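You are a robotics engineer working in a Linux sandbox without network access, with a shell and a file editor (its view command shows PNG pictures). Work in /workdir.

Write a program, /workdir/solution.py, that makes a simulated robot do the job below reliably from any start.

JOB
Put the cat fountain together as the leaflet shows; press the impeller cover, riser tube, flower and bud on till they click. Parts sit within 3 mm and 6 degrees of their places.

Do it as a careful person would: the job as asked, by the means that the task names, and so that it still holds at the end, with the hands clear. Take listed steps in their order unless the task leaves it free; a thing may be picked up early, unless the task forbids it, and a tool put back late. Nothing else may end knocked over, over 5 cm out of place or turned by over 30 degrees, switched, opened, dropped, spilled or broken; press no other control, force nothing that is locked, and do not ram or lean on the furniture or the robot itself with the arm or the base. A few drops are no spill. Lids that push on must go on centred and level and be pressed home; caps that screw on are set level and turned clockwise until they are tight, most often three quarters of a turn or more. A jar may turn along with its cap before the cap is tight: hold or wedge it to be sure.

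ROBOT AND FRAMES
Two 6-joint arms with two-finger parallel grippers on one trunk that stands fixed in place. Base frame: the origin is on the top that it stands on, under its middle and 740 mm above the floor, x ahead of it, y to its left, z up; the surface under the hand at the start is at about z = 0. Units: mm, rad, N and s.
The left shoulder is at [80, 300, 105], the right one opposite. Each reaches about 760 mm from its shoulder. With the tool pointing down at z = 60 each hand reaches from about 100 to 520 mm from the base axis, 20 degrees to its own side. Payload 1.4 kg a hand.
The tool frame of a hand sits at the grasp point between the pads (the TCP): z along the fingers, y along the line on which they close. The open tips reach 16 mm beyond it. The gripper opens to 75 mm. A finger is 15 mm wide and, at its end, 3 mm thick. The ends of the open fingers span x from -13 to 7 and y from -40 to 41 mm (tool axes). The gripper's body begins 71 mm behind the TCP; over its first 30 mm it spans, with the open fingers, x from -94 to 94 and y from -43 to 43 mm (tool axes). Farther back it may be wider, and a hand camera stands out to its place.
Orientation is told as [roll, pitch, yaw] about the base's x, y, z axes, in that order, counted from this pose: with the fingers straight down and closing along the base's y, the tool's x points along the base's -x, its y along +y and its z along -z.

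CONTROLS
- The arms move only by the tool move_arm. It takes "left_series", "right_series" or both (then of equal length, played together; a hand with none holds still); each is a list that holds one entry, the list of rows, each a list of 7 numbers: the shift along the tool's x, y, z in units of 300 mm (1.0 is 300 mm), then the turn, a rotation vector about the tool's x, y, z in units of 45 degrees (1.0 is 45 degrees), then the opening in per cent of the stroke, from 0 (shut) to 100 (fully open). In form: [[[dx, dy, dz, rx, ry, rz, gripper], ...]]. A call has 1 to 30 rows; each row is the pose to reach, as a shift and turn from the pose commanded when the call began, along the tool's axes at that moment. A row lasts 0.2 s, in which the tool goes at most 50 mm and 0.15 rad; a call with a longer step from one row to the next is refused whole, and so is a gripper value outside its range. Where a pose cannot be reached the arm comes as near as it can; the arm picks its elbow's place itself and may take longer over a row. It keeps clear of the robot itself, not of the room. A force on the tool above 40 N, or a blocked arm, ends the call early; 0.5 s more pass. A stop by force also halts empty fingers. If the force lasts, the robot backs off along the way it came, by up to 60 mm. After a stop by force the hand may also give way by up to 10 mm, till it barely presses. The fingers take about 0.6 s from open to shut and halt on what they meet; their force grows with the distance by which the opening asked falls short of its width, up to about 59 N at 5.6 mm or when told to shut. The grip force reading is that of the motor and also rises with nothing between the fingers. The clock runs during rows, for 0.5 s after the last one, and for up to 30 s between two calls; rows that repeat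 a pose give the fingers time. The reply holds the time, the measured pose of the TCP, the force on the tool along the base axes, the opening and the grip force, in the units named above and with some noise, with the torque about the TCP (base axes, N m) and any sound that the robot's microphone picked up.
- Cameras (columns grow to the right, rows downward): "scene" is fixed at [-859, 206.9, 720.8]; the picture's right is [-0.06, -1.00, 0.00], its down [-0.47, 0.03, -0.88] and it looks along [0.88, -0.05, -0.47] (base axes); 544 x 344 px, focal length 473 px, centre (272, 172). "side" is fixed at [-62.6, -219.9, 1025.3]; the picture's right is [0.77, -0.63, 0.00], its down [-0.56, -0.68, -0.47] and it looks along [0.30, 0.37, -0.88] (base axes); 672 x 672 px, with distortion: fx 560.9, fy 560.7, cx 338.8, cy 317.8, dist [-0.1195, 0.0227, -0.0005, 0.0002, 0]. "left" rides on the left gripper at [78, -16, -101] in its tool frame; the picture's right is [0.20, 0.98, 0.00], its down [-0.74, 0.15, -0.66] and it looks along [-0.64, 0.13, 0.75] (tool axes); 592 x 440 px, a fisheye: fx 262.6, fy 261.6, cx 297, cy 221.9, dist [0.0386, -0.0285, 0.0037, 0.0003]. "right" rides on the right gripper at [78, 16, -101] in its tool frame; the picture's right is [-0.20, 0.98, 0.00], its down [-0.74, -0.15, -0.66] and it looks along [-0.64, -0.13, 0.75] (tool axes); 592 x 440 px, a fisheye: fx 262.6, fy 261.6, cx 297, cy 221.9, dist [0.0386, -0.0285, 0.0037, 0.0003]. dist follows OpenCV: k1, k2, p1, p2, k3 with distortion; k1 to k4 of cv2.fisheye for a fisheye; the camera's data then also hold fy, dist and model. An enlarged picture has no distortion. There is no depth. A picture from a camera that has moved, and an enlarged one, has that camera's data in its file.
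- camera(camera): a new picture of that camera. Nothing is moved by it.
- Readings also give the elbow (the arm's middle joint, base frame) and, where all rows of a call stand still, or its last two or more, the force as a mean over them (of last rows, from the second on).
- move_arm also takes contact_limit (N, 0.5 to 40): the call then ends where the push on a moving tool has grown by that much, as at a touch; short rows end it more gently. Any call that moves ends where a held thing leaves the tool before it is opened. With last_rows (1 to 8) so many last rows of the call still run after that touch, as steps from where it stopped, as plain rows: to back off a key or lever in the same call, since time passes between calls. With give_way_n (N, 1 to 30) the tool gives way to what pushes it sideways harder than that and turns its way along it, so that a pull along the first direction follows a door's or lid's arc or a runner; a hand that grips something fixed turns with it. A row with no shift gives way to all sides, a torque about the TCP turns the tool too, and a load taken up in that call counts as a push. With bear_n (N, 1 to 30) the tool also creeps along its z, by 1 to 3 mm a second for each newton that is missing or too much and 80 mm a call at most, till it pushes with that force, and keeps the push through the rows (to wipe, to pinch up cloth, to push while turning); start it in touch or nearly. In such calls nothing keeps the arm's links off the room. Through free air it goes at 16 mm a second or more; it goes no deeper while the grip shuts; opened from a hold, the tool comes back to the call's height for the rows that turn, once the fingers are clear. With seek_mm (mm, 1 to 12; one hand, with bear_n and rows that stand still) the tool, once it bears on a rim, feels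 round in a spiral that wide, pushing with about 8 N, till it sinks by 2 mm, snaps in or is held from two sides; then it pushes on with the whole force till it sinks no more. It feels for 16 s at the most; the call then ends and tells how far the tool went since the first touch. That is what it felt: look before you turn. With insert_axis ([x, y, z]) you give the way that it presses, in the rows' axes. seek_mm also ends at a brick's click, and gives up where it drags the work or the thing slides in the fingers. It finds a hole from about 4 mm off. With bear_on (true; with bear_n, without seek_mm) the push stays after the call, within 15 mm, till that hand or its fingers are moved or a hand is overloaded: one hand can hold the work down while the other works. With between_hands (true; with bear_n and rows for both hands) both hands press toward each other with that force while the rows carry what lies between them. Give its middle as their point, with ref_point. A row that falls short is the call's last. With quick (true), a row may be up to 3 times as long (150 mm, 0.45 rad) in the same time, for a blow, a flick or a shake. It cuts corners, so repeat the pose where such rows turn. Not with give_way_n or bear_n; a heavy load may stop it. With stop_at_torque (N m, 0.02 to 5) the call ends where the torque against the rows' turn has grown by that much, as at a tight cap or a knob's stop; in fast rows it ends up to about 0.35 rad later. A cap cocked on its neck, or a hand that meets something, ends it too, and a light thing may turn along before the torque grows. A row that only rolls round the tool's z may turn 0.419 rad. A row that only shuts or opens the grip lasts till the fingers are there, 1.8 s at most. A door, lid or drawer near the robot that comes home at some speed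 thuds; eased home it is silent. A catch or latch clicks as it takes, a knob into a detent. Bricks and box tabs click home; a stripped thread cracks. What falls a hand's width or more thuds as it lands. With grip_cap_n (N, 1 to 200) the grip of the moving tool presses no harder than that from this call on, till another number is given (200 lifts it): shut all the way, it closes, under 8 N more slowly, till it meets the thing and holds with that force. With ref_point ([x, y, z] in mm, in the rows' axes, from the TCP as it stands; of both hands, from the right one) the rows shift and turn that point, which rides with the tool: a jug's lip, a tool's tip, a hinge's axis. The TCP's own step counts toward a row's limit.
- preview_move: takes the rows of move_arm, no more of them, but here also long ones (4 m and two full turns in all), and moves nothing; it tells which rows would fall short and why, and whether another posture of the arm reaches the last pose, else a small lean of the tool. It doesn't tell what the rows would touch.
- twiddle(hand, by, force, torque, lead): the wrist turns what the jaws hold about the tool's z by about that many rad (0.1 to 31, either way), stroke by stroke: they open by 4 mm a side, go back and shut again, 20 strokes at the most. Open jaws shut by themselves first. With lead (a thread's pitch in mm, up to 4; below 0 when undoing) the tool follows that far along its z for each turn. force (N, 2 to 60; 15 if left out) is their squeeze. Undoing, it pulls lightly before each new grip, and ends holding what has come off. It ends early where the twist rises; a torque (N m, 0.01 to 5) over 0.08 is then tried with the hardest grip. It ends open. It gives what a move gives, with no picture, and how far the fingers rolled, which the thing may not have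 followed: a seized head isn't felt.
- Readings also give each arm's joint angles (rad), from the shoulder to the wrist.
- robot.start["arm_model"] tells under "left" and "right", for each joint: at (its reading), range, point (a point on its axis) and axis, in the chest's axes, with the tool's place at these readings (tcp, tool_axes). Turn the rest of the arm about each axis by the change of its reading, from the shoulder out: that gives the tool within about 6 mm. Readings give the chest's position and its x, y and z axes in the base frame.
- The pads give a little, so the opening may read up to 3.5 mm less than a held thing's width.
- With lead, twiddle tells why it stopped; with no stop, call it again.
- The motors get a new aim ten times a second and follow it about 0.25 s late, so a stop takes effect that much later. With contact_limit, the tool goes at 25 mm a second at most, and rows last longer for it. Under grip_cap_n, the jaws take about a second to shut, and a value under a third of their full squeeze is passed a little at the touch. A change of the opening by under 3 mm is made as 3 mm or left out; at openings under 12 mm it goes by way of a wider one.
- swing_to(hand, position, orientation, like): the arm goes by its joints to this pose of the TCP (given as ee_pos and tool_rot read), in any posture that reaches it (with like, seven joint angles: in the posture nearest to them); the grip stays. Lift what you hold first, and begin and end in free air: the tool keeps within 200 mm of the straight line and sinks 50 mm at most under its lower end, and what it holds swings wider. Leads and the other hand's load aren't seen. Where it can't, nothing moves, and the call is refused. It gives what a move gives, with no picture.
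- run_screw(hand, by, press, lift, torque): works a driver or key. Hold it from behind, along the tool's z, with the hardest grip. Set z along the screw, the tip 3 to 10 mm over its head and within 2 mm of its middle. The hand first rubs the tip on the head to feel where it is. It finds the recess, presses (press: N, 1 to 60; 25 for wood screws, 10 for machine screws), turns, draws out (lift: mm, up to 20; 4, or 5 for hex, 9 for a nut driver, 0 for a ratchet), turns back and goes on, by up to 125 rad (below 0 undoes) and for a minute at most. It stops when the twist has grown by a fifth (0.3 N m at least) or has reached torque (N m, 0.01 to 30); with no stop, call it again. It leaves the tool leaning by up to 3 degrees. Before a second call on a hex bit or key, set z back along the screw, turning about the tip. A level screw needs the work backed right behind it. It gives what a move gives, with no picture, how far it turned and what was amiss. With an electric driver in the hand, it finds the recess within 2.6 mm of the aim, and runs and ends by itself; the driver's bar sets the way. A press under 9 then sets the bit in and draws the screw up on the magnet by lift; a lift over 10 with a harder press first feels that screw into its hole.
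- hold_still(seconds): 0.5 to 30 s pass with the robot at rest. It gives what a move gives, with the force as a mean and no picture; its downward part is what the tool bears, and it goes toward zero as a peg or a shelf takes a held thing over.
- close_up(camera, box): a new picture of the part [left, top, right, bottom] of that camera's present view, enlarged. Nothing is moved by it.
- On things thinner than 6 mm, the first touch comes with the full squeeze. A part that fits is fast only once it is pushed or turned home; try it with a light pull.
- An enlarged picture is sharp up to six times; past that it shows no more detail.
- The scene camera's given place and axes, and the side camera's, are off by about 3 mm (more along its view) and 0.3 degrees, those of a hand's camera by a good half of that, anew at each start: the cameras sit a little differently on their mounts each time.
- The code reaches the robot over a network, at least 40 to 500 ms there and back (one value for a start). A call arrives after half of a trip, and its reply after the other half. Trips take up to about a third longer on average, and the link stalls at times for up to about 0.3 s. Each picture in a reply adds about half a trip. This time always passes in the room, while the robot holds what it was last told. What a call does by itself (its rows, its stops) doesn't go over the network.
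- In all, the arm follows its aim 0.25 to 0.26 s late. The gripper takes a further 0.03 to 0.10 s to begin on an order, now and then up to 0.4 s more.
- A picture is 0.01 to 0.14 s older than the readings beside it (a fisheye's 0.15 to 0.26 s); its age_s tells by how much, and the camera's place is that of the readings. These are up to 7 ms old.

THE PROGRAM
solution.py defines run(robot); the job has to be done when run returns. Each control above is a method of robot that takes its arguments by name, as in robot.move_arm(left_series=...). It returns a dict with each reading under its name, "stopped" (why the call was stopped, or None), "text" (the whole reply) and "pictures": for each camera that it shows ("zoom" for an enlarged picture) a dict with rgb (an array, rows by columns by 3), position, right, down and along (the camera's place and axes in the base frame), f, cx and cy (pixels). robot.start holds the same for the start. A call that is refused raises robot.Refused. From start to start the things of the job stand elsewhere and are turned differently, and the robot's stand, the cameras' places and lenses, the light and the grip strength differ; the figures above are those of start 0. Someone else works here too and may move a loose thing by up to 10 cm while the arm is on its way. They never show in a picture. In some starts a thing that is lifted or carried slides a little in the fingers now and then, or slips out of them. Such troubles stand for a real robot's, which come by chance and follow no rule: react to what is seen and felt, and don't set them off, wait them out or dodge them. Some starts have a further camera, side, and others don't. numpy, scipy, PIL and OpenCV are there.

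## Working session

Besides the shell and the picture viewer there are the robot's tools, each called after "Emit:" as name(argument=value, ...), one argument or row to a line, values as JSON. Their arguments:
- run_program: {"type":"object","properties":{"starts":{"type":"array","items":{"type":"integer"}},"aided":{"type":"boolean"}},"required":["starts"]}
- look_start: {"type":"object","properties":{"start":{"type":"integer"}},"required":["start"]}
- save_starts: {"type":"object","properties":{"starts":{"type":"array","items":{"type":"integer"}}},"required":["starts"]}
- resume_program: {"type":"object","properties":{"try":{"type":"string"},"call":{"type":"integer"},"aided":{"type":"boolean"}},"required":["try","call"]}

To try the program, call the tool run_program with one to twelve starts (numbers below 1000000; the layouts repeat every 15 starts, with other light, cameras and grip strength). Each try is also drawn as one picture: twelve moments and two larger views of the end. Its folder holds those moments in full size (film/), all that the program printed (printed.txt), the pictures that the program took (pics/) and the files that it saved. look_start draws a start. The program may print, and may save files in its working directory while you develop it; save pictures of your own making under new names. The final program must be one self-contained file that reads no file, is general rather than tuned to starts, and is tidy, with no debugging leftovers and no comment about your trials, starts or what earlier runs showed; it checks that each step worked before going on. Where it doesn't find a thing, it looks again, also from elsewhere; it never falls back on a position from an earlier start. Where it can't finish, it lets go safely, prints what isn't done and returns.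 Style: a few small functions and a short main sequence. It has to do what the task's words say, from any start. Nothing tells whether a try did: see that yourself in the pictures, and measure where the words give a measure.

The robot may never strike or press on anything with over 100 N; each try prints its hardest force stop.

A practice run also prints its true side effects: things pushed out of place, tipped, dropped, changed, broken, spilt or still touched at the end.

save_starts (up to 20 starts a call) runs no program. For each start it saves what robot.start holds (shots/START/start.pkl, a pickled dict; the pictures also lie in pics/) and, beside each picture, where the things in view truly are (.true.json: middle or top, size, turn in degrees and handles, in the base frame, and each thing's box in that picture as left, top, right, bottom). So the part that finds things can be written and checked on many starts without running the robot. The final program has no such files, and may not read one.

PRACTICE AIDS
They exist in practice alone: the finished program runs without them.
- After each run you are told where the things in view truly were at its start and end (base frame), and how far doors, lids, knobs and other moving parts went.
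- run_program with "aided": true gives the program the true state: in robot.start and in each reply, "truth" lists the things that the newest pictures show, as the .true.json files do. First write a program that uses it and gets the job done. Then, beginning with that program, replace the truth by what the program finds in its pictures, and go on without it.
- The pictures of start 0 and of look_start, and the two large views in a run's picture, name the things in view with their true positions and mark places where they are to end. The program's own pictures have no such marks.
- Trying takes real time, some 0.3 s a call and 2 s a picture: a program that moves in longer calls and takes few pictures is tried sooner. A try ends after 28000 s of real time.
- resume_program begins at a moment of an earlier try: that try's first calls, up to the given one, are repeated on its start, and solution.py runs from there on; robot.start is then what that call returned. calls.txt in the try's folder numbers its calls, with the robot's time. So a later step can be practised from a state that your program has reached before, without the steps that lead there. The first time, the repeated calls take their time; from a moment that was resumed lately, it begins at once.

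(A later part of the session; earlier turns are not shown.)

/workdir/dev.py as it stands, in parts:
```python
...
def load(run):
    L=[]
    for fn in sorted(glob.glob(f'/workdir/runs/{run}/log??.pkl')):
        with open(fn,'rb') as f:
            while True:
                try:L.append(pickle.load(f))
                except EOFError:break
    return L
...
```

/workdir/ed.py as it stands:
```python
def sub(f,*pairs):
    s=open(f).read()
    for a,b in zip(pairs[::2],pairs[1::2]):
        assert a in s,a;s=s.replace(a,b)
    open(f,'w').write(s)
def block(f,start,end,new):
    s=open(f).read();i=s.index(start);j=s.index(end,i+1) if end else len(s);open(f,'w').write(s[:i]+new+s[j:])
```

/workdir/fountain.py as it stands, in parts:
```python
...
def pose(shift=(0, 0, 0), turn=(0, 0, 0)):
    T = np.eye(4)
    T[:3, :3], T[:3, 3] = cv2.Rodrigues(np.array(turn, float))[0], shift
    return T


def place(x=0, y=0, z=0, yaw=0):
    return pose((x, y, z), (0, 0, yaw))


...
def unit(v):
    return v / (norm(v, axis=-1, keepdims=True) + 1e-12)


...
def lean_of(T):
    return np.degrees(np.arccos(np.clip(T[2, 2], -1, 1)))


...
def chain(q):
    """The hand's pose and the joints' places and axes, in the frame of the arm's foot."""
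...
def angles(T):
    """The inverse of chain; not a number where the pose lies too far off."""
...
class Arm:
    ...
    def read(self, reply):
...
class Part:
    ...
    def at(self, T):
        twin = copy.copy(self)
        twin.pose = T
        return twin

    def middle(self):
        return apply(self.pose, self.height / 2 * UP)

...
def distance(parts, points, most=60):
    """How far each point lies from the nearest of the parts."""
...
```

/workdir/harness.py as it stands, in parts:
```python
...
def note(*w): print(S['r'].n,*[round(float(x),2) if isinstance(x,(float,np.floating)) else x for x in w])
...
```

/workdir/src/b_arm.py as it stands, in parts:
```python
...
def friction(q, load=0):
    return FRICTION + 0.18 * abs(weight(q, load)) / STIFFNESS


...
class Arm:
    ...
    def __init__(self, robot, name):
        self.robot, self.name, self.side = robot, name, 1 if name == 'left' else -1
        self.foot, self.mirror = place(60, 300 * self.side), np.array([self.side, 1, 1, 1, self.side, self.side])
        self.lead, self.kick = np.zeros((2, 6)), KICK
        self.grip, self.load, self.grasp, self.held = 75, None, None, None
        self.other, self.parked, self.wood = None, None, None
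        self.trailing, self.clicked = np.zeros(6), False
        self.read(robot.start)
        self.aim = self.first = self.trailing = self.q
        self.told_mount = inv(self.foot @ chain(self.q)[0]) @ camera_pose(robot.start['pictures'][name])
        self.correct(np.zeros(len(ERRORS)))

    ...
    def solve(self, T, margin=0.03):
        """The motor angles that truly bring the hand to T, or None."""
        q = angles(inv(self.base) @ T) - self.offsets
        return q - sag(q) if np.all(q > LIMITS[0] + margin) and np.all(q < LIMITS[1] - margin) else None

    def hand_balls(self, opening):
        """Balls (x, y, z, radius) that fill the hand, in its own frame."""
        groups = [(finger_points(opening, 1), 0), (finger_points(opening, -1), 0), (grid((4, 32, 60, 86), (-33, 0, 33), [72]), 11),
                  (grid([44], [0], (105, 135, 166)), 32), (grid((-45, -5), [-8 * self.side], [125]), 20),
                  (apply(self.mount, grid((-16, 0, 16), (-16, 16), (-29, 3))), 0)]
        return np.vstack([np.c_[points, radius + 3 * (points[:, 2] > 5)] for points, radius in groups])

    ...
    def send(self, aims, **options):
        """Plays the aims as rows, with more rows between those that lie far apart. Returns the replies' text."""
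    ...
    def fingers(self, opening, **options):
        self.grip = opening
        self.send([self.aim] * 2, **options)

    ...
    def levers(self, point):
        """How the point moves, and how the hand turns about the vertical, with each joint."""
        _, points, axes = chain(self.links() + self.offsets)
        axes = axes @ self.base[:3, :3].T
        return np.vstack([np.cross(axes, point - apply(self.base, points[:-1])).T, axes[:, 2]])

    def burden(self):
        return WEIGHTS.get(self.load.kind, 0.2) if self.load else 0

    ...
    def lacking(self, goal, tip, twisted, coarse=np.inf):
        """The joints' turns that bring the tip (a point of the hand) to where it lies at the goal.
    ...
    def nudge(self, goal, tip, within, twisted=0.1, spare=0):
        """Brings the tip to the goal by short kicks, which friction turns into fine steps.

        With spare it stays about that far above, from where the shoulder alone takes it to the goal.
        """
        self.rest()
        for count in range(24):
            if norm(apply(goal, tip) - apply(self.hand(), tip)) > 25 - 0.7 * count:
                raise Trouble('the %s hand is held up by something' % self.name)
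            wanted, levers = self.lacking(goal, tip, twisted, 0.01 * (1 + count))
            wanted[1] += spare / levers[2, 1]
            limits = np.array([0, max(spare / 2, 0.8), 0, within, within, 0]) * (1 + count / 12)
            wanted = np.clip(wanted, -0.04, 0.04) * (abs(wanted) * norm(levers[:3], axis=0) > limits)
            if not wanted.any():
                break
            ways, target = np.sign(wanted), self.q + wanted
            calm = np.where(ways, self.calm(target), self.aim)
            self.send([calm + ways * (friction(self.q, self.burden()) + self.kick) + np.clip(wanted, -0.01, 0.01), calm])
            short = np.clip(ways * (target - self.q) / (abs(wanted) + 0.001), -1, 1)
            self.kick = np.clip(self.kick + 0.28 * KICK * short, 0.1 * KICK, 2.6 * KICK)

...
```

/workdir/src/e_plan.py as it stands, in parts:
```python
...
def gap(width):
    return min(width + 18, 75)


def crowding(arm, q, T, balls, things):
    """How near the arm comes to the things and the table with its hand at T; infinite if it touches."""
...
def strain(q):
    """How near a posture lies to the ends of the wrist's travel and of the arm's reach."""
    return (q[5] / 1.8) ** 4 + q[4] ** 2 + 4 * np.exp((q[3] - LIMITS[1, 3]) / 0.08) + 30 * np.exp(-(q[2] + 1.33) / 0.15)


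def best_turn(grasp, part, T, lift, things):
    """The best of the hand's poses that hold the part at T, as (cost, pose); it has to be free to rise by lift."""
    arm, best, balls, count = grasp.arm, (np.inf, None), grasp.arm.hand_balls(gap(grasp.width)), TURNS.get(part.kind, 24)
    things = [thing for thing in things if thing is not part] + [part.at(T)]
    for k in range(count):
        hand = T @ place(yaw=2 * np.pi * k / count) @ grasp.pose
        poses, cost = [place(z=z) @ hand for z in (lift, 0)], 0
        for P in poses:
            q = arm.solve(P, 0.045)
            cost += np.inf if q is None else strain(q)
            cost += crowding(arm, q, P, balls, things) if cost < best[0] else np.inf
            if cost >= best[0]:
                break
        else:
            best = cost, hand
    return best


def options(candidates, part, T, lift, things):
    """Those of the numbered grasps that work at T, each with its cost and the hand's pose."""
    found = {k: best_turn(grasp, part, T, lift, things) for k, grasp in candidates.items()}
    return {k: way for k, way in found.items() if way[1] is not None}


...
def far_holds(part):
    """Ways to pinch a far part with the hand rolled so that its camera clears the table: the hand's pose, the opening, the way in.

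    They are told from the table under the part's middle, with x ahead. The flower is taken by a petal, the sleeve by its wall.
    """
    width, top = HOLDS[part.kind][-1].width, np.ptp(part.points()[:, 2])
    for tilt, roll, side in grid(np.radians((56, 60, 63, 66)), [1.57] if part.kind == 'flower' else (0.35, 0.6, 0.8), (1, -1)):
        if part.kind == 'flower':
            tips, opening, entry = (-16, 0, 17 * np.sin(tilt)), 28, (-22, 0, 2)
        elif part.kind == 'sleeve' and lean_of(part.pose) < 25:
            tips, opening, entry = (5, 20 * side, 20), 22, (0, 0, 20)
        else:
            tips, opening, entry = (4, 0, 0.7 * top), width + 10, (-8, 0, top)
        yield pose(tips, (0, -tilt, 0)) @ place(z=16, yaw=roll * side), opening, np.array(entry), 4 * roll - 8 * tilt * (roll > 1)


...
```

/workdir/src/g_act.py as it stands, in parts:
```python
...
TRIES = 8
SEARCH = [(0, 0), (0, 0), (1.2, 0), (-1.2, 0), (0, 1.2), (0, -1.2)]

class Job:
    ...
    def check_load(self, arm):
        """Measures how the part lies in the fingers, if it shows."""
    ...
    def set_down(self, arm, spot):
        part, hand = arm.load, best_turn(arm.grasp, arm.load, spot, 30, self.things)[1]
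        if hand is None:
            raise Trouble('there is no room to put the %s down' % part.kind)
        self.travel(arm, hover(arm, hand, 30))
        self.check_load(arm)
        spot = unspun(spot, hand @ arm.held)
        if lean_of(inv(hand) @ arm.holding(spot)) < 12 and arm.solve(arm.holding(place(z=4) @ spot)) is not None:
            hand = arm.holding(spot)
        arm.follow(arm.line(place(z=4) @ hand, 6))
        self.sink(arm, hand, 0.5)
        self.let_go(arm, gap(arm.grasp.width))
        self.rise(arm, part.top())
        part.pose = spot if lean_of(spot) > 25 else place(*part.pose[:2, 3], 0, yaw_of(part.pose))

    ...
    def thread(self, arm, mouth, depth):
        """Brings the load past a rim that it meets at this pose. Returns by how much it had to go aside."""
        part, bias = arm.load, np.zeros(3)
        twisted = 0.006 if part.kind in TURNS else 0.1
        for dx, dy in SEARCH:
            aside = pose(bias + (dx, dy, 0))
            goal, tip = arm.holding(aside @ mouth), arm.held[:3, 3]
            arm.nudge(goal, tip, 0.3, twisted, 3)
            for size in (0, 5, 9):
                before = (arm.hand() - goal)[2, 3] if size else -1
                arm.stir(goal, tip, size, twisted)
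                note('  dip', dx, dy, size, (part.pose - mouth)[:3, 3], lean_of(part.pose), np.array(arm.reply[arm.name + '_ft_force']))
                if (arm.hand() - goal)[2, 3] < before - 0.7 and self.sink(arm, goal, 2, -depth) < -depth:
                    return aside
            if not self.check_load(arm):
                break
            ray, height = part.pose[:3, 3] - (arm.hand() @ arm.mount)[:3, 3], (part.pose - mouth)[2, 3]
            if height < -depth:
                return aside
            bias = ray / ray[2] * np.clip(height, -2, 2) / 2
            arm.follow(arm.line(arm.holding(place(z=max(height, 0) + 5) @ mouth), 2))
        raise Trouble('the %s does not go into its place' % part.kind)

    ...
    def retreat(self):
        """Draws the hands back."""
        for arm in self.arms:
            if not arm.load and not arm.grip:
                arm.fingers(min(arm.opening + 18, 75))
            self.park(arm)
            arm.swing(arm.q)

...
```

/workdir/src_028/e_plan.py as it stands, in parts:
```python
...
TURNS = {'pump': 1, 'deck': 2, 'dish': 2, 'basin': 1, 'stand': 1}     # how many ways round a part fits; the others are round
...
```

```bash
cd /workdir && cat src/f_find.py; cat harness.py sol_dev.py; cat sm.sh lg.sh ds.py; cat tp.py
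```

```text
# ---------------------------------------------------------------- finding

# The logarithms of red to green, green to blue and green, less those of the table's wood.
WOOD, PALE, BLACK, BLUE, GREEN, YELLOW, SKY = range(7)
PALETTE = np.array([(0, 0, 0), (-0.22, -0.31, 0.35), (-0.22, -0.32, -0.75), (-0.68, -0.72, -0.1), (-0.58, 0.55, 0),
                    (-0.04, 0.75, 0.5), (-0.42, -0.4, 0.5)])
LOOKS = {'basin': (88, PALE), 'dish': (10, PALE, SKY, BLACK), 'deck': (3, PALE, SKY), 'tube': (50, GREEN), 'stand': (3, SKY),
         'pump': (17, BLACK), 'filter': (10, BLACK), 'flower': (17, PALE), 'sleeve': (17, BLUE), 'cover': (10, PALE),
         'bud': (10, YELLOW), 'impeller': (17, PALE), 'leaflet': (3, PALE)}     # the height at which each shows best; its colours


def tint(rgb):
    return np.log(rgb + 6.0) @ [[1, 0, 0], [-1, 1, 1], [0, -1, 0]]


def wood_tint(views):
    points = grid(np.arange(100, 500, 15), np.arange(-400, 400, 15), [0])
    tints = np.vstack([tint(sample(view.rgb, view.project(points[view.shows(points)]))) for view in views])
    return np.median(tints[tints[:, :2].sum(1) > 0.45], axis=0)


class Chart:
    """A map of the table: which colours the views show at each spot, at any height."""

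    def __init__(self, views, low=(-120, -900), high=(930, 900), cell=3):
        self.views, self.cell, self.layers = views, cell, {}
        self.area = np.dstack(np.meshgrid(*(np.arange(a, b, cell) for a, b in zip(low, high)), [0.0], indexing='ij'))
        scale = np.array([1, 0.7, 0.15])
        self.colours = [cdist((tint(view.rgb).reshape(-1, 3) - view.arm.wood) * scale, PALETTE * scale).argmin(1)
                        .reshape(view.rgb.shape[:2]) for view in views]
        wood = cv2.morphologyEx(np.uint8(self.layer(3)[..., WOOD] > 0.5), cv2.MORPH_OPEN, np.ones((7, 7)))
        border = max(cv2.findContours(wood, cv2.RETR_EXTERNAL, cv2.CHAIN_APPROX_SIMPLE)[0], key=cv2.contourArea)
        self.table = stamp(0 * wood, border[:, 0, ::-1])

    def layer(self, z):
        if z not in self.layers:
            points = self.area.reshape(-1, 3) + z * UP
            votes = np.zeros((len(points), len(PALETTE)), np.float32)
            for view, colours in zip(self.views, self.colours):
                shown = np.flatnonzero(view.shows(points))
                column, row = np.rint(view.project(points[shown])).astype(int).T
                votes[shown, colours[row, column]] += (norm(points[shown] - view.pose[:3, 3], axis=1) / 400) ** -3
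            self.layers[z] = (votes / (votes.sum(1, keepdims=True) + 0.2)).reshape(*self.area.shape[:2], -1)
        return self.layers[z]

    def spots(self):
        """Points before the robot that lie well within the table's edges."""
        inner = cv2.distanceTransform(self.table, cv2.DIST_L2, 3) * self.cell > 125
        points = self.area[::8, ::8][inner[::8, ::8]]
        return points[(points[:, 0] > 110) & (points[:, 0] < 560) & (abs(points[:, 1]) < 510)]

    def guesses(self, part, z, colours, others, count):
        """The likeliest poses of a part that rests as this one does: its colour within its outline, bare wood around."""
        layer, taken = self.layer(z), np.zeros(self.area.shape[:2], np.uint8)
        for thing in others:
            stamp(taken, (thing.points() - self.area[0, 0]) / self.cell)
        bare = np.maximum(np.minimum(layer[..., WOOD] * 3, 1), taken)
        filled = self.table * (1 - bare) * np.minimum(layer[..., colours].sum(2) * 3, 1)
        size, band = int(part.radius / self.cell) + 8, np.ones((2 * round(8 / self.cell) + 1,) * 2)
        turns = [0] if part.kind not in TURNS and abs(part.pose[2, 2]) > 0.99 else np.arange(0, np.pi, max(6 / part.radius, 0.05))
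        scores = []
        for turn in turns:
            inside = stamp(np.zeros((2 * size + 1,) * 2, np.float32), apply(place(yaw=turn), part.points()) / self.cell + size)
            beside = cv2.dilate(inside, band) - inside
            scores.append(cv2.filter2D(filled, -1, inside / inside.sum()) ** 2 * cv2.filter2D(bare, -1, beside / beside.sum()) ** 3)
        score, turn = np.max(scores, 0), np.take(turns, np.argmax(scores, 0))
        for _ in range(count):
            best = np.unravel_index(score.argmax(), score.shape)
            yield score[best], place(*self.area[best], turn[best]) @ part.pose
            score[norm(self.area - self.area[best], axis=2) < part.radius] = -1


def stamp(image, points):
    return cv2.fillConvexPoly(image, cv2.convexHull(np.int32(points[:, 1::-1] * 16)), 1, shift=4)


def best_views(part, views, things, count):
    def worth(view):
        return len(edges_in(view, part, [part] + things)[0]) / norm(part.middle() - view.pose[:3, 3]) ** 2

    return sorted(views, key=worth)[-count:]


def find(model, chart, things, angles=(0,), inside=()):
    """The model at the pose that the chart and its views show best, tipped by one of the angles, or None."""
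    best, kind = (0.02, None), model.kind
    colours = list({colour for part in (model, *inside) for colour in LOOKS[part.kind][1:]})
    for angle in (90,) if kind == 'leaflet' else angles:
        rest = model.at(place(z=6 * (kind == 'tube' and not angle)) @ model.resting(angle))
        z = min(LOOKS[kind][0], 10 if angle else np.inf)
        for score, T in chart.guesses(rest, z, colours, things, 4):
            if score * 0.7 < best[0]:
                break
            views, pivot = best_views(model.at(T), chart.views, things, 4), T @ inv(rest.pose)
            for turn in (0, np.pi)[:1 + (TURNS.get(kind) == 1 or kind in TIPPED and angle > 0)]:
                part = model.at(pivot @ place(yaw=turn) @ rest.pose)
                share = fit(part, views, things, *part.doubt(5))
                worth = score * share ** 2 * (0.8 if angle else 1)
                if (share > SURE or kind == 'leaflet') and worth > best[0]:
                    best = worth, part
    return best[1]
"""dev harness: logging, checkpoints, overlays"""
import sys,os,pickle,time,traceback,cv2,numpy as np,dev,fountain as F
S={}
def note(*w): print(S['r'].n,*[round(float(x),2) if isinstance(x,(float,np.floating)) else x for x in w])
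def tr(kind,near):
    ts=[t for n,ts in S['r'].truth.items() for t in ts if dev.NAMES.get(n)==kind]
    return min(ts,key=lambda t:np.linalg.norm(near-t['centre'])) if ts else None
def patch():
    F.note=note;fit=F.fit
    def fit2(part,views,parts,spread,*a,**k):
        if views[0].lens.get('model')=='fisheye':
            q=fit(part,views,parts,spread,*a,**k)
            if spread[0]==3 and q<.5:note('  check',part.kind,q,len(views))
            return q
        b=part.pose;q=fit(part,views,parts,spread,*a,**k);t=tr(part.kind,part.middle())
        note('  fit',part.kind,q,'moved',F.twist(F.inv(b)@part.pose)*[1,1,1,57,57,57],*(('err',part.middle()-t['centre'],'true',t['centre'],t['tilt']) if t else ()))
        v=views[-1];pickle.dump(dict(n=S['r'].n,kind=part.kind,q=q,pose=part.pose,before=b,spread=spread,cam=v.pose,clear=np.packbits(v.clear),lens=dev.pack({'pictures':{0:v.lens}}),truth=t,held=spread[1]==1 and spread[0]>1,opening=v.opening,hand=v.arm.hand(),others=[(p.kind,p.pose) for p in parts if p is not part and p.kind in F.SHAPES]),open('fits.pkl','ab'))
        cv2.imwrite('f%03d_%s.jpg'%(S['r'].n,part.kind),dev.overlay(views[-1],[part]+[p for p in parts if p is not part],only=[part],gamma=.7));return q
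    F.fit=fit2
class P(pickle.Pickler):
    def persistent_id(s,o): return 'r' if o is S['r'] else None
class U(pickle.Unpickler):
    def persistent_load(s,i): return S['r']
def save(job):
    with open('ck%03d.pkl'%S['r'].n,'wb') as f:P(f).dump((job,S['r'].n,S['r'].truth,dev.pack(S['r'].start)))
def begin(robot,ck=None):
    sys.stdout=open('out.txt','w',buffering=1);np.set_printoptions(precision=1);S['r']=r=dev.Logged(robot);patch()
    if robot.start['time_s']>0:
        C=[U(open('/workdir/runs/'+c,'rb')).load() for c in ck.split()]
        job,r.n,r.truth,st=min(C,key=lambda c:sum(np.linalg.norm(np.subtract(a.reply[a.name+'_ee_pos'],robot.start[a.name+'_ee_pos'])) for a in c[0].arms));r.start=dev.unpack(st)
        for a in job.arms:
            if (a.lead[1]-a.lead[0]).mean()>.015:a.lead,a.kick=np.zeros((2,6)),F.KICK
        for p in job.things:
            if p.kind in F.SHAPES:p.__init__(p.kind,p.pose)
        return r,job
    return r,None
def truth_parts(r):
    return [F.Part(dev.NAMES[n],dev.tpose(t),F.LEAFLET if n=='leaflet' else None) for n,ts in r.truth.items() for t in ts]
import sys
sys.path.insert(0,'/workdir')
from fountain import *
import harness as H, traceback
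def run(robot):
    robot,job=H.begin(robot,open('/workdir/ck.txt').read().strip())
    job=job or Job(robot);most,tries=map(int,open('/workdir/upto.txt').read().split())
    def nxt():H.save(job);job.fit_next()
    def back():
        if job.table is not None:H.save(job)
        job.retreat()
    afresh=back,job.survey,job.unload,nxt
    while len(job.seated)<most:
        if not (job.table is not None and attempt(robot,nxt) or any(attempt(robot,*afresh) for _ in range(tries))):break
    else:
        if most==11:attempt(robot,job.unload,job.retreat)
    print('END',len(job.seated))
#!/bin/bash
# one line per try: steps and troubles
for d in runs/$1*; do r=$(basename $d); echo -n "${r#*start}: "; ./lg.sh $r | grep -E "==|TROUBLE|END" | sed 's/ == / /; s/ False//; s/ left / L/; s/ right / R/; s/\.0//; s/ \[.*\]/>/; s/TROUBLE/!!/; s/stopped in row.*left the tool.*/DROP/; s/ the / /g' | tr '\n' ';'; echo; done
#!/bin/bash
sed 's/  */ /g; s/\.0\([],]\)/\1/g; s/\[ /[/g; s/,//g; s/\. / /g; s/ \[\]//; s/ \]/]/g; s/\([[ -]\)0\./\1./g' runs/$1/out.txt | awk -v a=${2:-0} -v b=${3:-99999} '$1+0>0{n=$1} n>=a && n<=b' | cut -c1-150
# dips needed per insertion
import sys,re,glob,collections
R=collections.defaultdict(list)
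for f in sorted(sum((glob.glob(f'runs/{p}*/out.txt') for p in sys.argv[1:]),[])):
    n=0;kind=None;pr=''
    for l in list(open(f))+['== end']:
        m=re.search(r'== (\w+)',l)
        if m:
            if n:R[kind].append('%d%s%s'%(n,pr,'(%s)'%f.split('start')[1][:-8] if n>6 else ''))
            kind=m[1];n=0;pr=''
        n+=' dip ' in l
        m=re.search(r'press (\d+)',l)
        if m:pr={'14':'','21':"'",'27':'"','32':'!'}[m[1]]
for k,v in R.items():print(k,*v)
import sys,time,pickle,dev,lay
from fountain import *
class R:pass
def scene(s):
    r=R();r.start=pickle.load(open(f'shots/{s}/start.pkl','rb'));arms=[Arm(r,n) for n in('left','right')]
    for a,b in(arms,arms[::-1]):
        a.other=b;goto(a,PARK*a.mirror);B=a.hand_balls(75);a.parked=np.vstack([np.c_[apply(a.hand(),B[:,:3]),B[:,3]],a.arm_balls(a.q)])
    P=[Part(dev.NAMES[t['name']],dev.tpose(t)) for t in lay.layout(s)]+[Part('trunk',place(),TRUNK)]+[Part('foot',a.foot,FOOT) for a in arms]
    for p in P:
        if p.kind=='leaflet':p.pose=p.pose@place(yaw=np.pi/2)@p.resting(90)
    return arms,P,grid(np.arange(120,560,24),np.arange(-500,501,24),[0])
def goto(a,q):a.q=a.aim=a.trailing=q
def go(a,T,P):goto(a.other,PARK*a.other.mirror);goto(a,sum(route(a,T,P),[])[-1])
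if __name__=='__main__':
  for s in map(int,sys.argv[1:]):
    arms,P,table=scene(s);done=[];out=[];t0=time.time()
    for st in STEPS:
        for p in P:
            w=p.kind in HOLDS and p not in done and plan_drag(arms,p,P)
            if w:
                a,H,op,en,pull=w;a.grip=a.opening=op;go(a,pose(en+15*UP+20*unit(pull))@H,P);out.append('DRAG %s %d %d'%(p.kind,lean_of(H),norm(pull)));p.pose=pose(pull)@p.pose
        p=next((p for p in P if p.kind==st.kind and p not in done),None)
        if p is None: out.append(st.kind+' unseen');continue
        done.append(p);seat=next(h for h in P if h.kind==st.host).pose@pose(st.seat);o=st.kind[:2]+':'
        try:
            for _ in range(3):
                g,H,stop=plan_carry(arms,p,seat,st.gates[0]+24,P,table);a=g.arm;o+='%s%d'%(a.name[0].upper(),round(lean_of(g.pose)))
                a.grip=a.opening=gap(g.width);go(a,hover(a,H,35),P);a.load=p;a.held=inv(H)@p.pose;a.grip=a.opening=g.width
                T,l=(seat,st.gates[0]+10) if stop is None else (stop,30)
                c,H=best_turn(g,p,T,l,P);go(a,place(z=l)@H,P);a.load=None;p.pose=T
                if stop is None:break
                o+='>'
        except Trouble as e: o+='!!'+str(e)
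        for a in arms:a.load=None
        p.pose=seat;out.append(o)
    print(s,' '.join(out),'%.0fs'%(time.time()-t0),flush=True)
```

```bash
cd /workdir && ./sm.sh 031; python ds.py 030 031; cat build.sh; cat tt.py
```

```text
53: 48 drag sleeve L63>;!! Lhand is held up by something;111 drag sleeve L63>;!! sleeve is not where it was;END 0;
55: 48 drag flower L60>;67 pump L32;!! pump does not go into its place;132 pump L6;173 impeller L24;213 cover L10;256 sleeve L46>;279 sleeve L6;316 tube L12;353 deck L12;394 filter L;429 filter L6;460 dish L12;511 flower L40>;554 flower L12;!! Larm does not reach;645 flower L12;708 bud L10;END 11;
57: 48 pump L18>;71 pump L6;103 impeller R12;141 cover L6;190 sleeve L6;230 tube R12;269 deck L6;316 filter R6;357 filter R24;388 dish L12;431 flower L12;491 bud R20;!! bud is not where it was;541 bud R18;END 11;
62: 48 pump L12;83 impeller R24>;105 impeller L6;142 cover L12;184 sleeve L12;219 tube L24;253 deck L6;295 filter L18;329 filter R6>;353 filter L12;388 dish L6;429 flower L32;483 bud R18>;504 bud L12;END 11;
64: 48 pump L6;79 impeller L18;114 cover L;156 sleeve L32>;179 sleeve L;216 tube L18;249 deck L6;291 filter R18>;315 filter L;349 filter R12>;373 filter L6;405 dish L6;448 flower L18;509 bud R6>;532 bud L12;END 11;
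65: 48 pump L12;87 impeller L;125 cover L;166 sleeve L18;208 tube L12;248 deck L6;289 filter R18;323 filter R6>;343 filter L;377 dish L6;417 flower L12;479 bud L24;END 11;
66: 48 pump L12;80 impeller L10;117 cover L;160 sleeve L;197 tube R18;238 deck L12;301 filter R24;339 filter R6;376 dish R18;470 flower L12;519 bud R24;END 11;
69: 48 pump L6;81 impeller R12;122 cover L6;!! cover is not where it was;173 cover L6;!! cover is not where it was;222 cover L6;!! cover is not where it was;END 2;
pump 1 1 1 3 1 1 3 1 1 2 1 1 1 1
impeller 1 1 1 1 1 1 1 1 2 1 1 1 3
cover 2' 2 2 2 2 2 2 2 2' 2 2 2
tube 1 1' 1' 1 1" 1' 1' 1' 2 3 1' 1'
deck 4 7(55) 2 2 2 2 2 3 2 2 2 8(66)
filter 1 1 1 1 1 1 1 1 1 4 1 1 1 1 1 1 1 1 1 1 1 1
dish 20(55) 18(55) 2 18(57) 2 2 4 8(67) 4 2 5 2 4 20(66)
flower 1' 2' 1' 2' 4' 3 1' 2' 1' 1' 2' 1'
bud 1 1 1 1 1 1 1 1 1 1 2
#!/bin/bash
# joins src/*.py into fountain.py
cd /workdir && cat src/[a-z]_*.py > fountain.py
# truth changes over a run: tt.py RUN a b kinds...
import sys,dev,glob,numpy as np
last={};L=dev.load(sys.argv[1]);a,b=map(int,sys.argv[2:4])
first=min(int(f.split('ck')[-1][:-4]) for f in glob.glob(f'runs/{sys.argv[1]}/ck*.pkl')) if L[0][2]['time_s']>0 else 0
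for k,(n,kw,r) in enumerate(L,first):
    o=[]
    if isinstance(r,str):print(k,n,'REFUSED',r);continue
    x=[l for l in r.get('text','').split('\n') if l and not l.startswith(('left_','right_','chest','time','left joints','right joints'))]
    if n in('move_arm','swing_to') and x:o+=x
    for t in r.get('truth') or []:
        m=dev.NAMES[t['name']];s='%s %d %d %d y%d t%d'%(m,*t['centre'],t['yaw'],t['tilt'])
        if m in sys.argv[4:] and s not in last.get(m,[])[-1-(m=='filter'):]:o.append(s);last[m]=last.get(m,[])+[s]
    if o and a<=k<=b:print(k,*o,end=' | ')
print()
```

```bash
cd /workdir && ./lg.sh 031_start66 376 469
```

```text
376 off [-.7 .6 -.9 .2 .2 -.2]
376 == dish right 18.0 False
380 fit dish .8 moved [-.4 1 .3 .2 -.3 -.5] err [-.1 -2 -.3] true [319 -167 13] 0
382 fit dish .81 moved [-.3 -.1 .1 .1 -.2 -.1] err [0 -2.2 -.2] true [319 -167 13] 0
384 at [-.3 .6 -.5]
385 gripped 29.3
390 fit dish .58 moved [.5 -1.2 -.1 -1.7 .8 7] err [-.3 -.9 -.2] true [390 17 156] 1
390 fit dish .69 moved [.4 -.2 1.1 -1.2 -.1 7.9] err [-1.3 -.7 1] true [390 17 156] 1
390 held [.5 .2 1 1.3 -.4 7.9]
391 fit basin .68 moved [-1.2 .4 -.1 .2 .4 -.9] err [.8 -2.9 17.1] true [298 79 48] 0
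392 fit tube .91 moved [-1.1 -1.2 .5 .2 .1 -0] err [-.2 -.6 -.3] true [297 79 85] 0
397 fit dish .72 moved [0 -.2 .1 .2 .2 -0] err [-1.4 -1.1 2.2] true [300 80 140] 1
397 fit dish .72 moved [0 -.2 .1 .4 .2 -0] err [-1.3 -1.1 2.1] true [300 80 140] 1
397 held [.3 -.2 .1 .1 .3 -.1]
401 dip 0 0 0 [-.5 -0 -1.6] .72 [-5.9 -10.7 -6.3]
402 dip 0 0 5 [-.4 -.1 -1.8] .76 [-2.7 -3.3 -.1]
403 dip 0 0 9 [.6 -.2 -1.8] .61 [-.6 .3 1.1]
404 fit dish .77 moved [-.1 .2 -.6 .9 .2 -0] err [-2.6 -.8 -.2] true [300 79 136] 2
404 fit dish .77 moved [-.1 .2 -.6 .9 .2 -0] err [-2.6 -.8 -.2] true [300 79 136] 2
404 held [-.1 -.3 -.6 .7 .5 -.3]
409 dip 0 0 0 [.3 .3 .4] .47 [-1.9 -4.8 -1.6]
410 dip 0 0 5 [.4 .2 -2.7] .4 [-1.5 -1.8 1.1]
411 sink [.3 -.8 -.6] [7.2 8.6 6.4]
412 dip 0 0 9 [1.2 -.3 -2.6] .4 [-1.6 -3.6 -.6]
413 sink [.6 -1 -2] [2.5 3.5 8.8]
414 fit dish .76 moved [-0 -.1 -0 .1 .1 0] err [-1.8 -2 -.8] true [300 80 136] 0
414 fit dish .76 moved [-0 -.1 0 .1 .1 0] err [-1.8 -2 -.8] true [300 80 136] 0
414 held [.1 -.1 -0 0 .1 -0]
422 dip 1.2 0 0 [1.7 .1 -2.6] .22 [-5.1 -7.2 -4.2]
423 dip 1.2 0 5 [1.5 .1 -2.9] .33 [-4.9 -9.8 -4.3]
424 dip 1.2 0 9 [1.2 -.2 -2.8] .46 [-4 -7.5 -1.8]
425 fit dish .76 moved [.1 0 .1 -0 -.1 -0] err [-2 -1.6 -.5] true [300 80 136] 0
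425 fit dish .76 moved [.1 0 .1 -0 -0 -0] err [-2 -1.6 -.5] true [300 80 136] 0
425 held [.1 .1 .1 0 -.1 -0]
434 dip -1.2 0 0 [-.6 .2 -2.2] .48 [-2.4 -4 -.9]
435 dip -1.2 0 5 [-.5 .2 -2.4] .46 [-3.3 -4.3 -.5]
436 dip -1.2 0 9 [-.3 .2 -2.6] .44 [-3.1 -6.2 -3.3]
437 fit dish .76 moved [.1 .1 0 -0 -.1 0] err [-1.6 -2.2 -.4] true [298 81 136] 1
437 fit dish .76 moved [.1 .1 -0 0 -0 -0] err [-1.6 -2.2 -.4] true [298 81 136] 1
437 held [.1 .1 -0 0 -.1 -0]
442 dip 0 1.2 0 [.1 1.4 -2.6] .34 [-2.5 -5.5 -3.6]
443 dip 0 1.2 5 [.4 1 -2.8] .24 [-4.7 -8.1 -3.2]
444 dip 0 1.2 9 [1 .7 -2.6] .06 [-2.6 -4.8 -.7]
445 fit dish .76 moved [-.1 -.1 0 0 .1 0] err [-2.3 -.9 -.4] true [300 80 136] 0
445 fit dish .76 moved [-.1 -.1 0 0 .1 0] err [-2.3 -1 -.4] true [300 80 136] 0
445 held [-0 -.1 0 0 .1 0]
453 dip 0 -1.2 0 [.6 -.6 -2.5] .32 [-6.5 -9.6 -6.3]
454 dip 0 -1.2 5 [.7 -1.1 -2.6] .46 [-3.9 -7.7 -3.2]
455 dip 0 -1.2 9 [1 -1.1 -6.2] 1.0 [-1.1 -2.5 -1.8]
457 fit dish .76 moved [-.1 0 -.1 -0 .1 -0] err [-.8 -1.5 1.5] true [299 79 111] 0
457 fit dish .77 moved [-.1 0 -.1 -0 .1 -0] err [-.8 -1.5 1.5] true [299 79 111] 0
457 held [-.1 0 -.1 -.1 .1 0]
464 dip 0 0 0 [-.3 -.5 -.5] .25 [-4.2 -7.4 -2.3]
465 dip 0 0 5 [.3 -.9 -4.5] .49 [-2.6 -4.4 -2.6]
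466 sink [.2 -.9 1.1] [3.1 5.8 2.8]
469 fit dish .79 moved [-.4 -.8 1.3 -.2 -.2 0] err [-.7 -1.3 .6] true [298 79 103] 0
```

```bash
cd /workdir && cat ed.py && cat > /tmp/e1.py <<'EOF'
from ed import *
sub('src/e_plan.py',
"""(1, -1)):
        if part.kind == 'flower':""","""(1, -1)):
        turn = pose(turn=(0, -tilt, 0)) @ place(yaw=roll * side)
        if part.kind == 'flower':""",
"(5, 20 * side, 20), 22, (0, 0, 20)","22 * side * unit(turn[:3, 1] * [1, 1, 0]) + (3.5, 0, 16.7), 25, (0, 0, 24)",
"yield pose(tips, (0, -tilt, 0)) @ place(z=16, yaw=roll * side),","yield pose(tips) @ turn @ place(z=16),",
"(0.35, 0.6, 0.8)","(0.35, 0.6, 0.75, 0.9)")
block('src/e_plan.py','def best_turn','def options','''def hidden(part, eye, things):
    """From 0 to 1, how much one of the large things comes between the part and the eye."""
    return 1 - max(distance([thing for thing in things if thing.radius > 60], np.linspace(part.middle(), eye, 40)[8:], 12).min(), 0) / 12


def best_turn(grasp, part, T, lift, things):
    """The best of the hand's poses that hold the part at T, as (cost, pose); it has to be free to rise by lift."""
    arm, best, balls, count = grasp.arm, (np.inf, None), grasp.arm.hand_balls(gap(grasp.width)), TURNS.get(part.kind, 24)
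    others, part = [thing for thing in things if thing is not part], part.at(T)
    for k in range(count):
        hand = T @ place(yaw=2 * np.pi * k / count) @ grasp.pose
        cost = 5 * sum(norm((hand - failed)[:2, 3]) < 40 and norm((hand - failed)[:3, :3]) < 0.7 for failed in arm.failures)
        for P, worth in (place(z=lift) @ hand, 15), (hand, 6):
            q = arm.solve(P, 0.045)
            cost += np.inf if q is None else strain(q)
            if cost < best[0]:
                cost += crowding(arm, q, P, balls, [*others, part]) + worth * hidden(part, (P @ arm.mount)[:3, 3], others)
        if cost < best[0]:
            best = cost, hand
    return best


''')
sub('src/b_arm.py',"self.other, self.parked, self.wood = None, None, None","self.other, self.parked, self.wood, self.failures = None, None, None, []",
"self.lacking(goal, tip, twisted, 0.01 * (1 + count))","self.lacking(goal, tip, twisted, 0.01 * max(2 * within, 1) * (1 + count))",
"max(spare / 2, 0.8), 0","max(spare / 2, 0.8, 1.5 * within), 0",
"""            self.send([calm + ways * (friction(self.q, self.burden()) + self.kick) + np.clip(wanted, -0.01, 0.01), calm])
""","""            pulse = calm + ways * (friction(self.q, self.burden()) + self.kick) + np.clip(wanted, -0.01, 0.01) - self.aim
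            self.send([self.aim + pulse * min(42 / norm(levers[:3] @ pulse), 1), calm])
""")
sub('src/g_act.py',"SEARCH = [(0, 0), (0, 0), (1.2, 0), (-1.2, 0), (0, 1.2), (0, -1.2)]",
"SPIRAL = [0.85 * k ** 0.5 * place(yaw=2.4 * k)[:3, 0] for k in (0, 0, *range(2, 13))]",
"""        for dx, dy in SEARCH:
            aside = pose(bias + (dx, dy, 0))""","""        for shift in SPIRAL:
            aside = pose(bias + shift)""",
"note('  dip', dx, dy, size","note('  dip', shift[:2], size",
"""            if not self.check_load(arm):
                break
            ray,""","""            self.check_load(arm)
            if lean_of(arm.grasp.pose @ arm.held) > 12:
                break
            ray,""",
"""                arm.fingers(min(arm.opening + 18, 75))
""","""                arm.fingers(min(arm.opening + 18, 75))
            arm.failures.append(arm.hand())
""")
sub('harness.py',"        for a in job.arms:\n","        for a in job.arms:\n            a.failures=getattr(a,'failures',[])\n")
EOF
PYTHONPATH=. python /tmp/e1.py && ./build.sh && (OMP_NUM_THREADS=1 python tp.py 8 9 10 0 1 2 3 & OMP_NUM_THREADS=1 python tp.py 4 5 6 7 11 12 13 14; wait)
```

```text
def sub(f,*pairs):
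    s=open(f).read()
    for a,b in zip(pairs[::2],pairs[1::2]):
        assert a in s,a;s=s.replace(a,b)
    open(f,'w').write(s)
def block(f,start,end,new):
    s=open(f).read();i=s.index(start);j=s.index(end,i+1) if end else len(s);open(f,'w').write(s[:i]+new+s[j:])
4 pu:L0 im:L10 co:L0 sl:L32>L0 tu:L12 de:L6 fi:R18>L0 fi:R12>L6 di:L6 fl:L18 bu:R6>L12 28s
8 DRAG sleeve 59 141 pu:L40>L12 im:L32>L6 co:L12 sl:L40>L12 tu:L12 de:L12 fi:L32 fi:R0>L6 di:L12 fl:L40>L12 bu:L32 32s
5 pu:L12 im:L0 co:L0 sl:L10 tu:L12 de:L6 fi:R10>L0 fi:R18 di:L6 fl:L12 bu:L24 17s
9 pu:L0 im:R12 co:L10 sl:L24>L0 tu:L18 de:L12 fi:R18 fi:R18 di:L12 fl:L50>L12 bu:R30 22s
6 pu:L12 im:L10 co:L0 sl:L0 tu:R18 de:L12 fi:R24 fi:R6 di:R24 fl:L12 bu:R24 12s
10 DRAG flower 63 159 pu:L32>L0 im:L32>L0 co:L24 sl:L46>L0 tu:L12 de:L12 fi:L6 fi:L12 di:L12 fl:L40>L12 bu:L20 26s
7 pu:R24>R0 im:R6 co:R0 sl:L6>R0 tu:R12 de:R6 fi:R46>R0 fi:R12 di:R6 fl:L32>R12 bu:R18 24s
11 pu:L12 im:R12 co:L12 sl:L12 tu:R12 de:L6 fi:L12 fi:R12 di:L18 fl:L12 bu:R24 12s
12 pu:L6>L0 im:R12 co:L0 sl:L6 tu:R12 de:L6 fi:R18 fi:R6 di:L18 fl:L12 bu:R20 14s
0 DRAG flower 56 120 pu:L40>L0 im:L6 co:L18 sl:L40>L0 tu:L18 de:L6 fi:R18 fi:R6>L0 di:L6 fl:L40>L12 bu:R0>L12 34s
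13 pu:L12>L12 im:L6 co:L18 sl:L12 tu:L0 de:L6 fi:L46>L6 fi:R32>L6 di:L6 fl:L12 bu:L24 22s
1 pu:L12 im:L6 co:L40>L12 sl:L18 tu:L0 de:L32 fi:R0>L6 fi:L18 di:L6 fl:L40>L12 bu:L20 21s
2 pu:L12 im:R24>L6 co:L12 sl:L12 tu:L24 de:L6 fi:L18 fi:R6>L6 di:L6 fl:L32 bu:R18>L12 23s
14 DRAG flower 56 96 pu:L32>L0 im:R18>L0 co:L0 sl:L50>L0 tu:L18 de:L12 fi:L6 fi:R10>L12 di:L12 fl:L40>L12 bu:L12 31s
3 pu:L12>L0 im:L0 co:L10 sl:L0 tu:R18 de:L6 fi:R24 fi:R24 di:L12 fl:L12 bu:R32 19s
```

```bash
cd /workdir && cat > /tmp/e1.py <<'EOF'
from ed import *
sub('src/e_plan.py',"norm((hand - failed)[:2, 3]) < 40","norm((hand - failed)[:3, 3]) < 60")
sub('src/b_arm.py',"pulse * min(42 / norm(levers[:3] @ pulse), 1)","pulse / max(norm(levers[:3] @ pulse) / 42, 1)")
EOF
PYTHONPATH=. python /tmp/e1.py && ./build.sh; ls runs/031_start53/ck* runs/031_start69/ck*; echo 031_start53/ck048.pkl > ck.txt; echo 1 1 > upto.txt
```

```text
runs/031_start53/ck048.pkl
runs/031_start53/ck065.pkl
runs/031_start53/ck111.pkl
runs/031_start69/ck048.pkl
runs/031_start69/ck081.pkl
runs/031_start69/ck122.pkl
runs/031_start69/ck128.pkl
runs/031_start69/ck173.pkl
runs/031_start69/ck177.pkl
runs/031_start69/ck222.pkl
```

Emit:
resume_program(
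  try="031_start53",
  call=48,
  aided=true,
)

```text
start 53: the program ran to its end; ended at 221 s after 68 calls; force stops 0; side effects: none; picture: runs/032_start53/film.png
truly, at the start (base frame, mm): fountain basin middle [385.0, 182.0, 48.0], turned -139.0 degrees; fountain pump middle [612.0, 215.0, 22.0], turned -29.0 degrees; pump impeller middle [597.0, 145.0, 14.0], turned -48.0 degrees; sponge sleeve middle [757.0, 545.0, 12.0], turned -78.0 degrees; filter deck middle [475.0, 426.0, 11.0], turned -13.0 degrees; carbon filter middle [190.0, -246.0, 8.0], turned 149.0 degrees; carbon filter middle [19.0, -167.0, 8.0], turned -153.0 degrees; drinking dish middle [167.0, 64.0, 13.0], turned -140.0 degrees; impeller cover middle [488.0, 71.0, 11.0], turned 22.0 degrees; riser tube middle [280.0, -81.0, 53.0], turned -132.0 degrees; flower bud middle [538.0, 22.0, 9.0], turned 156.0 degrees; drying stand middle [302.0, -58.0, 12.0], turned -132.0 degrees; leaflet middle [745.0, 29.0, 133.0], turned -136.0 degrees
truly, at the end (base frame, mm): fountain basin middle [385.0, 182.0, 48.0], turned -139.0 degrees; fountain pump middle [612.0, 215.0, 22.0], turned -29.0 degrees; pump impeller middle [597.0, 145.0, 14.0], turned -48.0 degrees; sponge sleeve middle [757.0, 545.0, 12.0], turned -78.0 degrees; filter deck middle [475.0, 426.0, 11.0], turned -13.0 degrees; carbon filter middle [190.0, -246.0, 8.0], turned 149.0 degrees; carbon filter middle [19.0, -167.0, 8.0], turned -153.0 degrees; drinking dish middle [167.0, 64.0, 13.0], turned -140.0 degrees; impeller cover middle [488.0, 71.0, 11.0], turned 22.0 degrees; riser tube middle [280.0, -81.0, 53.0], turned -132.0 degrees; flower spout middle [617.0, 502.0, 15.0], turned 131.0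 degrees; flower bud middle [538.0, 22.0, 9.0], turned 156.0 degrees; drying stand middle [302.0, -58.0, 12.0], turned -132.0 degrees
```

```bash
cd /workdir && ./lg.sh 032_start53; cat tj.py; python tj.py 032_start53 0 24
```

```text
48 == drag sleeve left 60.0 [-140.9 23.3 -0]
52 fit sleeve .81 moved [-.1 -2.7 -3 0 -.3 -.1] err [1.7 -3.3 .2] true [757 545 12] 0
TROUBLE the left hand is held up by something
105 == drag sleeve left 60.0 [-139.7 23.5 -0]
109 fit sleeve .8 moved [-.4 .2 -0 0 -.3 .1] err [1.3 -3.1 .2] true [757 545 12] 0
TROUBLE the left hand is held up by something
END 0
import sys,dev,numpy as np,fountain as F
def series(run):
    R=dev.Replay(run);st=R.start
    if not st['pictures'].get('left'):
        import pickle;st['pictures']=pickle.load(open('shots/0/start.pkl','rb'))['pictures']
    A={n:F.Arm(R,n) for n in('left','right')}
    for k,(n,kw,r) in enumerate(R.L):
        if k==0 or isinstance(r,str):continue
        tau=None;rows=0
        if n=='swing_to': a=A[kw['hand']];q0=a.q;a.aim=F.angles(F.inv(a.foot)@F.pose(kw['position'],F.Rotation.from_euler('xyz',kw['orientation']).as_rotvec()));a.read(r)
        elif n=='move_arm':
            a=A['left' if 'left_series' in kw else 'right'];q0=a.q;rows=len(kw[a.name+'_series'][0]);v=np.array(kw[a.name+'_series'][0][-1][:6])*[-300,300,-300,-np.pi/4,np.pi/4,-np.pi/4];a.aim=F.angles(F.chain(a.aim)[0]@F.pose(v[:3],v[3:]));a.read(r)
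        elif n in('camera','close_up') and kw['camera'] in A:
            a=A[kw['camera']];q0=a.q;p=list(r['pictures'].values())[0];a.q=F.angles(F.inv(a.foot)@F.camera_pose(p)@F.inv(a.told_mount))
            if not abs(a.q-q0).max()<.1:a.q=q0
        else: continue
        if a.name+'_torque' in r:
            T,P,X=F.chain(a.q);f=np.array(r.get(a.name+'_mean force',r[a.name+'_ft_force']));tau=-(np.cross(X,T[:3,3]-P[:-1])@f/1000+X@r[a.name+'_torque'])
        yield k,n,a,rows,a.q-q0,a.aim-a.q,tau,r
if __name__=='__main__':
    np.set_printoptions(precision=1)
    for k,n,a,rows,dq,e,tau,r in series(sys.argv[1]):
        if int(sys.argv[2])<=k<=int(sys.argv[3]):print(k,n[:5],rows,'dq',dq*1e3,*(('aim-q',(e*1e3).round(),'tau/K',(tau/[80,80,80,10,10,10]*1e3).round()) if tau is not None else ()))
1 move_ 26 dq [ -133.3  1420.2 -1128.4 -1070.4   -98.2   879.2] aim-q [-4. nan nan nan -4.  8.] tau/K [   5.  -16.  -34. -264.   48.   35.]
2 camer 0 dq [0. 0. 0. 0. 0. 0.]
3 move_ 13 dq [   0.9   98.1  132.2 -114.1    1.2   -2.3] aim-q [nan nan nan nan nan nan] tau/K [ -2.  25.  18.  65.   1. -11.]
4 close 0 dq [0. 0. 0. 0. 0. 0.]
5 move_ 16 dq [ -25.6  136.7 -200.7   66.    24.5   14.6] aim-q [nan nan nan nan nan nan] tau/K [   2.  -10.  -27. -231.   57.   39.]
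6 move_ 1 dq [ 1.8 -1.8  7.4 -2.2 -2.3 -1.4] aim-q [nan nan nan nan nan nan] tau/K [ -6.  10.  20. 154. -45. -20.]
7 move_ 2 dq [ -1.1  22.8 -45.8   7.5 -18.4   0.3] aim-q [nan nan nan nan nan nan] tau/K [  1.  -9.  -9. -54.   9.  12.]
8 move_ 2 dq [ 0.3 -0.7 -6.7 25.4 -0.7  0.6] aim-q [nan nan nan nan nan nan] tau/K [ -5.   7.  15. 126. -34. -13.]
9 move_ 2 dq [  0.6   0.9  20.4 -16.1  -0.2  -0.1] aim-q [nan nan nan nan nan nan] tau/K [ -8.  18.  22. 146. -40. -20.]
10 move_ 2 dq [ -0.7 -22.6  45.5 -10.7   0.2  -0.2] aim-q [nan nan nan nan nan nan] tau/K [ -8.  -6.  -4. -16. -15.   8.]
11 move_ 2 dq [  -0.5    3.4 -105.7    1.6    1.1    0.4] aim-q [nan nan nan nan nan nan] tau/K [   3.   -1.  -12. -133.   44.   14.]
12 move_ 30 dq [  182.3 -1603.4  1243.8  1047.2    74.5  -855.9] aim-q [nan nan nan nan nan nan] tau/K [  5.   8.  20.  90.  38. -15.]
13 move_ 4 dq [  2.5 -51.3  34.4  62.2   6.5 -57.5] aim-q [nan nan nan nan nan nan] tau/K [  4.   5.  20. 103.  36. -14.]
14 swing 0 dq [-0.6  0.4 -0.2 -0.2 -1.5  0.5] aim-q [ 1. -0.  0.  0.  1. -1.] tau/K [ 4.  1.  2.  1. 25. -8.]
15 swing 0 dq [ 0.8  0.9 -0.9  0.8 -1.8  0.8] aim-q [-0. -0.  1. -1.  1. -2.] tau/K [ 0.  0. -1. -5.  3. -5.]
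16 move_ 9 dq [-606.2  301.6 -346.2   -0.     3.7    5.1] aim-q [-11.   6. -16.  -5.  13.  14.] tau/K [  -1.  -13.  -29. -154.   -6.    7.]
17 camer 0 dq [0. 0. 0. 0. 0. 0.]
18 move_ 10 dq [  591.4  -386.6   492.8  -157.9   101.5 -1094.6] aim-q [  9.   0.   5. -18.  15. -15.] tau/K [ 6.  6. 20. 84. 22.  7.]
19 camer 0 dq [0. 0. 0. 0. 0. 0.]
20 move_ 13 dq [-429.5  147.9 -553.   180.5   64.2 -807.2] aim-q [-14.   9. -24.  24.  21.  -8.] tau/K [  -9.  -12.  -28. -143.    3.  -44.]
21 camer 0 dq [0. 0. 0. 0. 0. 0.]
22 move_ 13 dq [-926.3  134.4  519.2  -78.6  510.5    2.8] aim-q [-9.  8.  8. -4. 17. 14.] tau/K [ -2.   7.   9.  -1. -33.   8.]
23 camer 0 dq [0. 0. 0. 0. 0. 0.]
24 move_ 19 dq [ 158.1    1.6 -259.4   57.3 -974.9 1606.7] aim-q [  7. -16. -16.  13. -14.   8.] tau/K [  5. -10. -13. -10.  -0.   9.]
```

```bash
cd /workdir && python - <<'EOF'
import dev,numpy as np,pickle,fountain as F,harness as H
np.set_printoptions(precision=1,suppress=True)
H.S['r']=None
job=H.U(open('runs/032_start53/ck048.pkl','rb')).load()[0];a=job.arms[0]
L=dev.load('032_start53');T=F.chain(a.aim)[0]
for k,(n,kw,r) in enumerate(L[:12]):
    if n!='move_arm':continue
    rows=[T@F.pose(*(np.array(v[:6])*[-300,300,-300,-np.pi/4,np.pi/4,-np.pi/4]).reshape(2,3)) for v in kw['left_series'][0]]
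    T=rows[-1];q0=a.q;t0=a.reply['time_s'];a.read(r)
    print(k,round(r['time_s']-t0,2),'q3 %.3f'%a.q[2],'dq',(a.q-q0)*1e3,*[(F.angles(X)-q0)*1e3 for X in rows[-2:]], min(F.angles(X)[2] for X in rows).round(2))
EOF
```

```text
1 44.9 q3 -0.982 dq [ -132.4  1420.  -1128.  -1070.7  -100.4   876.5] [ -140.1  1453.7 -1167.  -1086.6  -113.6   891.9] [ -140.1  1453.7 -1167.  -1086.6  -113.6   891.9] -1.02
3 3.7 q3 -0.850 dq [   0.9   98.1  132.2 -114.1    1.2   -2.3] [  -1.1  118.2  156.2 -138.5    0.2   -5.7] [  -1.1  118.2  156.2 -138.5    0.2   -5.7] -1.16
5 4.1 q3 -1.051 dq [ -25.6  136.7 -200.7   66.    24.5   14.6] [ -32.9  174.8 -245.1   97.3   34.1   23.5] [ -32.9  174.8 -245.1   97.3   34.1   23.5] -1.1
6 0.8 q3 -1.043 dq [ 1.8 -1.8  7.4 -2.2 -2.3 -1.4] [ 0.8 -0.5 -4.2 -3.3 -1.6 -0.6] -1.05
7 1.2 q3 -1.089 dq [ -1.1  22.8 -45.8   7.5 -18.4   0.3] [ -1.   72.1 -78.8  49.5 -51.6   0.7] [ -1.   12.  -35.2   8.9 -20.9   0.7] -1.12
8 1.0 q3 -1.096 dq [ 0.3 -0.7 -6.7 25.4 -0.7  0.6] [  0.1 -54.4  10.6  53.3  -2.5   0.4] [ 0.1 -4.4 10.6 11.9 -2.5  0.4] -1.08
9 1.0 q3 -1.075 dq [  0.6   0.9  20.4 -16.1  -0.2  -0.1] [ -0.2  -3.7  17.3 -43.8  -1.8  -0.2] [-0.2 -3.7 17.3 -8.6 -1.8 -0.2] -1.08
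10 1.2 q3 -1.030 dq [ -0.7 -22.6  45.5 -10.7   0.2  -0.2] [ -0.8 -63.7  -3.1   7.5  -1.6  -0.1] [ -0.8 -10.5  -3.1   7.5  -1.6  -0.1] -1.08
11 1.0 q3 -1.136 dq [  -0.5    3.4 -105.7    1.6    1.1    0.4] [ -0.1 -30.5 -48.6 -34.4  -1.7   0.1] [ -0.1  -7.3 -48.6 -31.3  -1.7   0.1] -1.08
```

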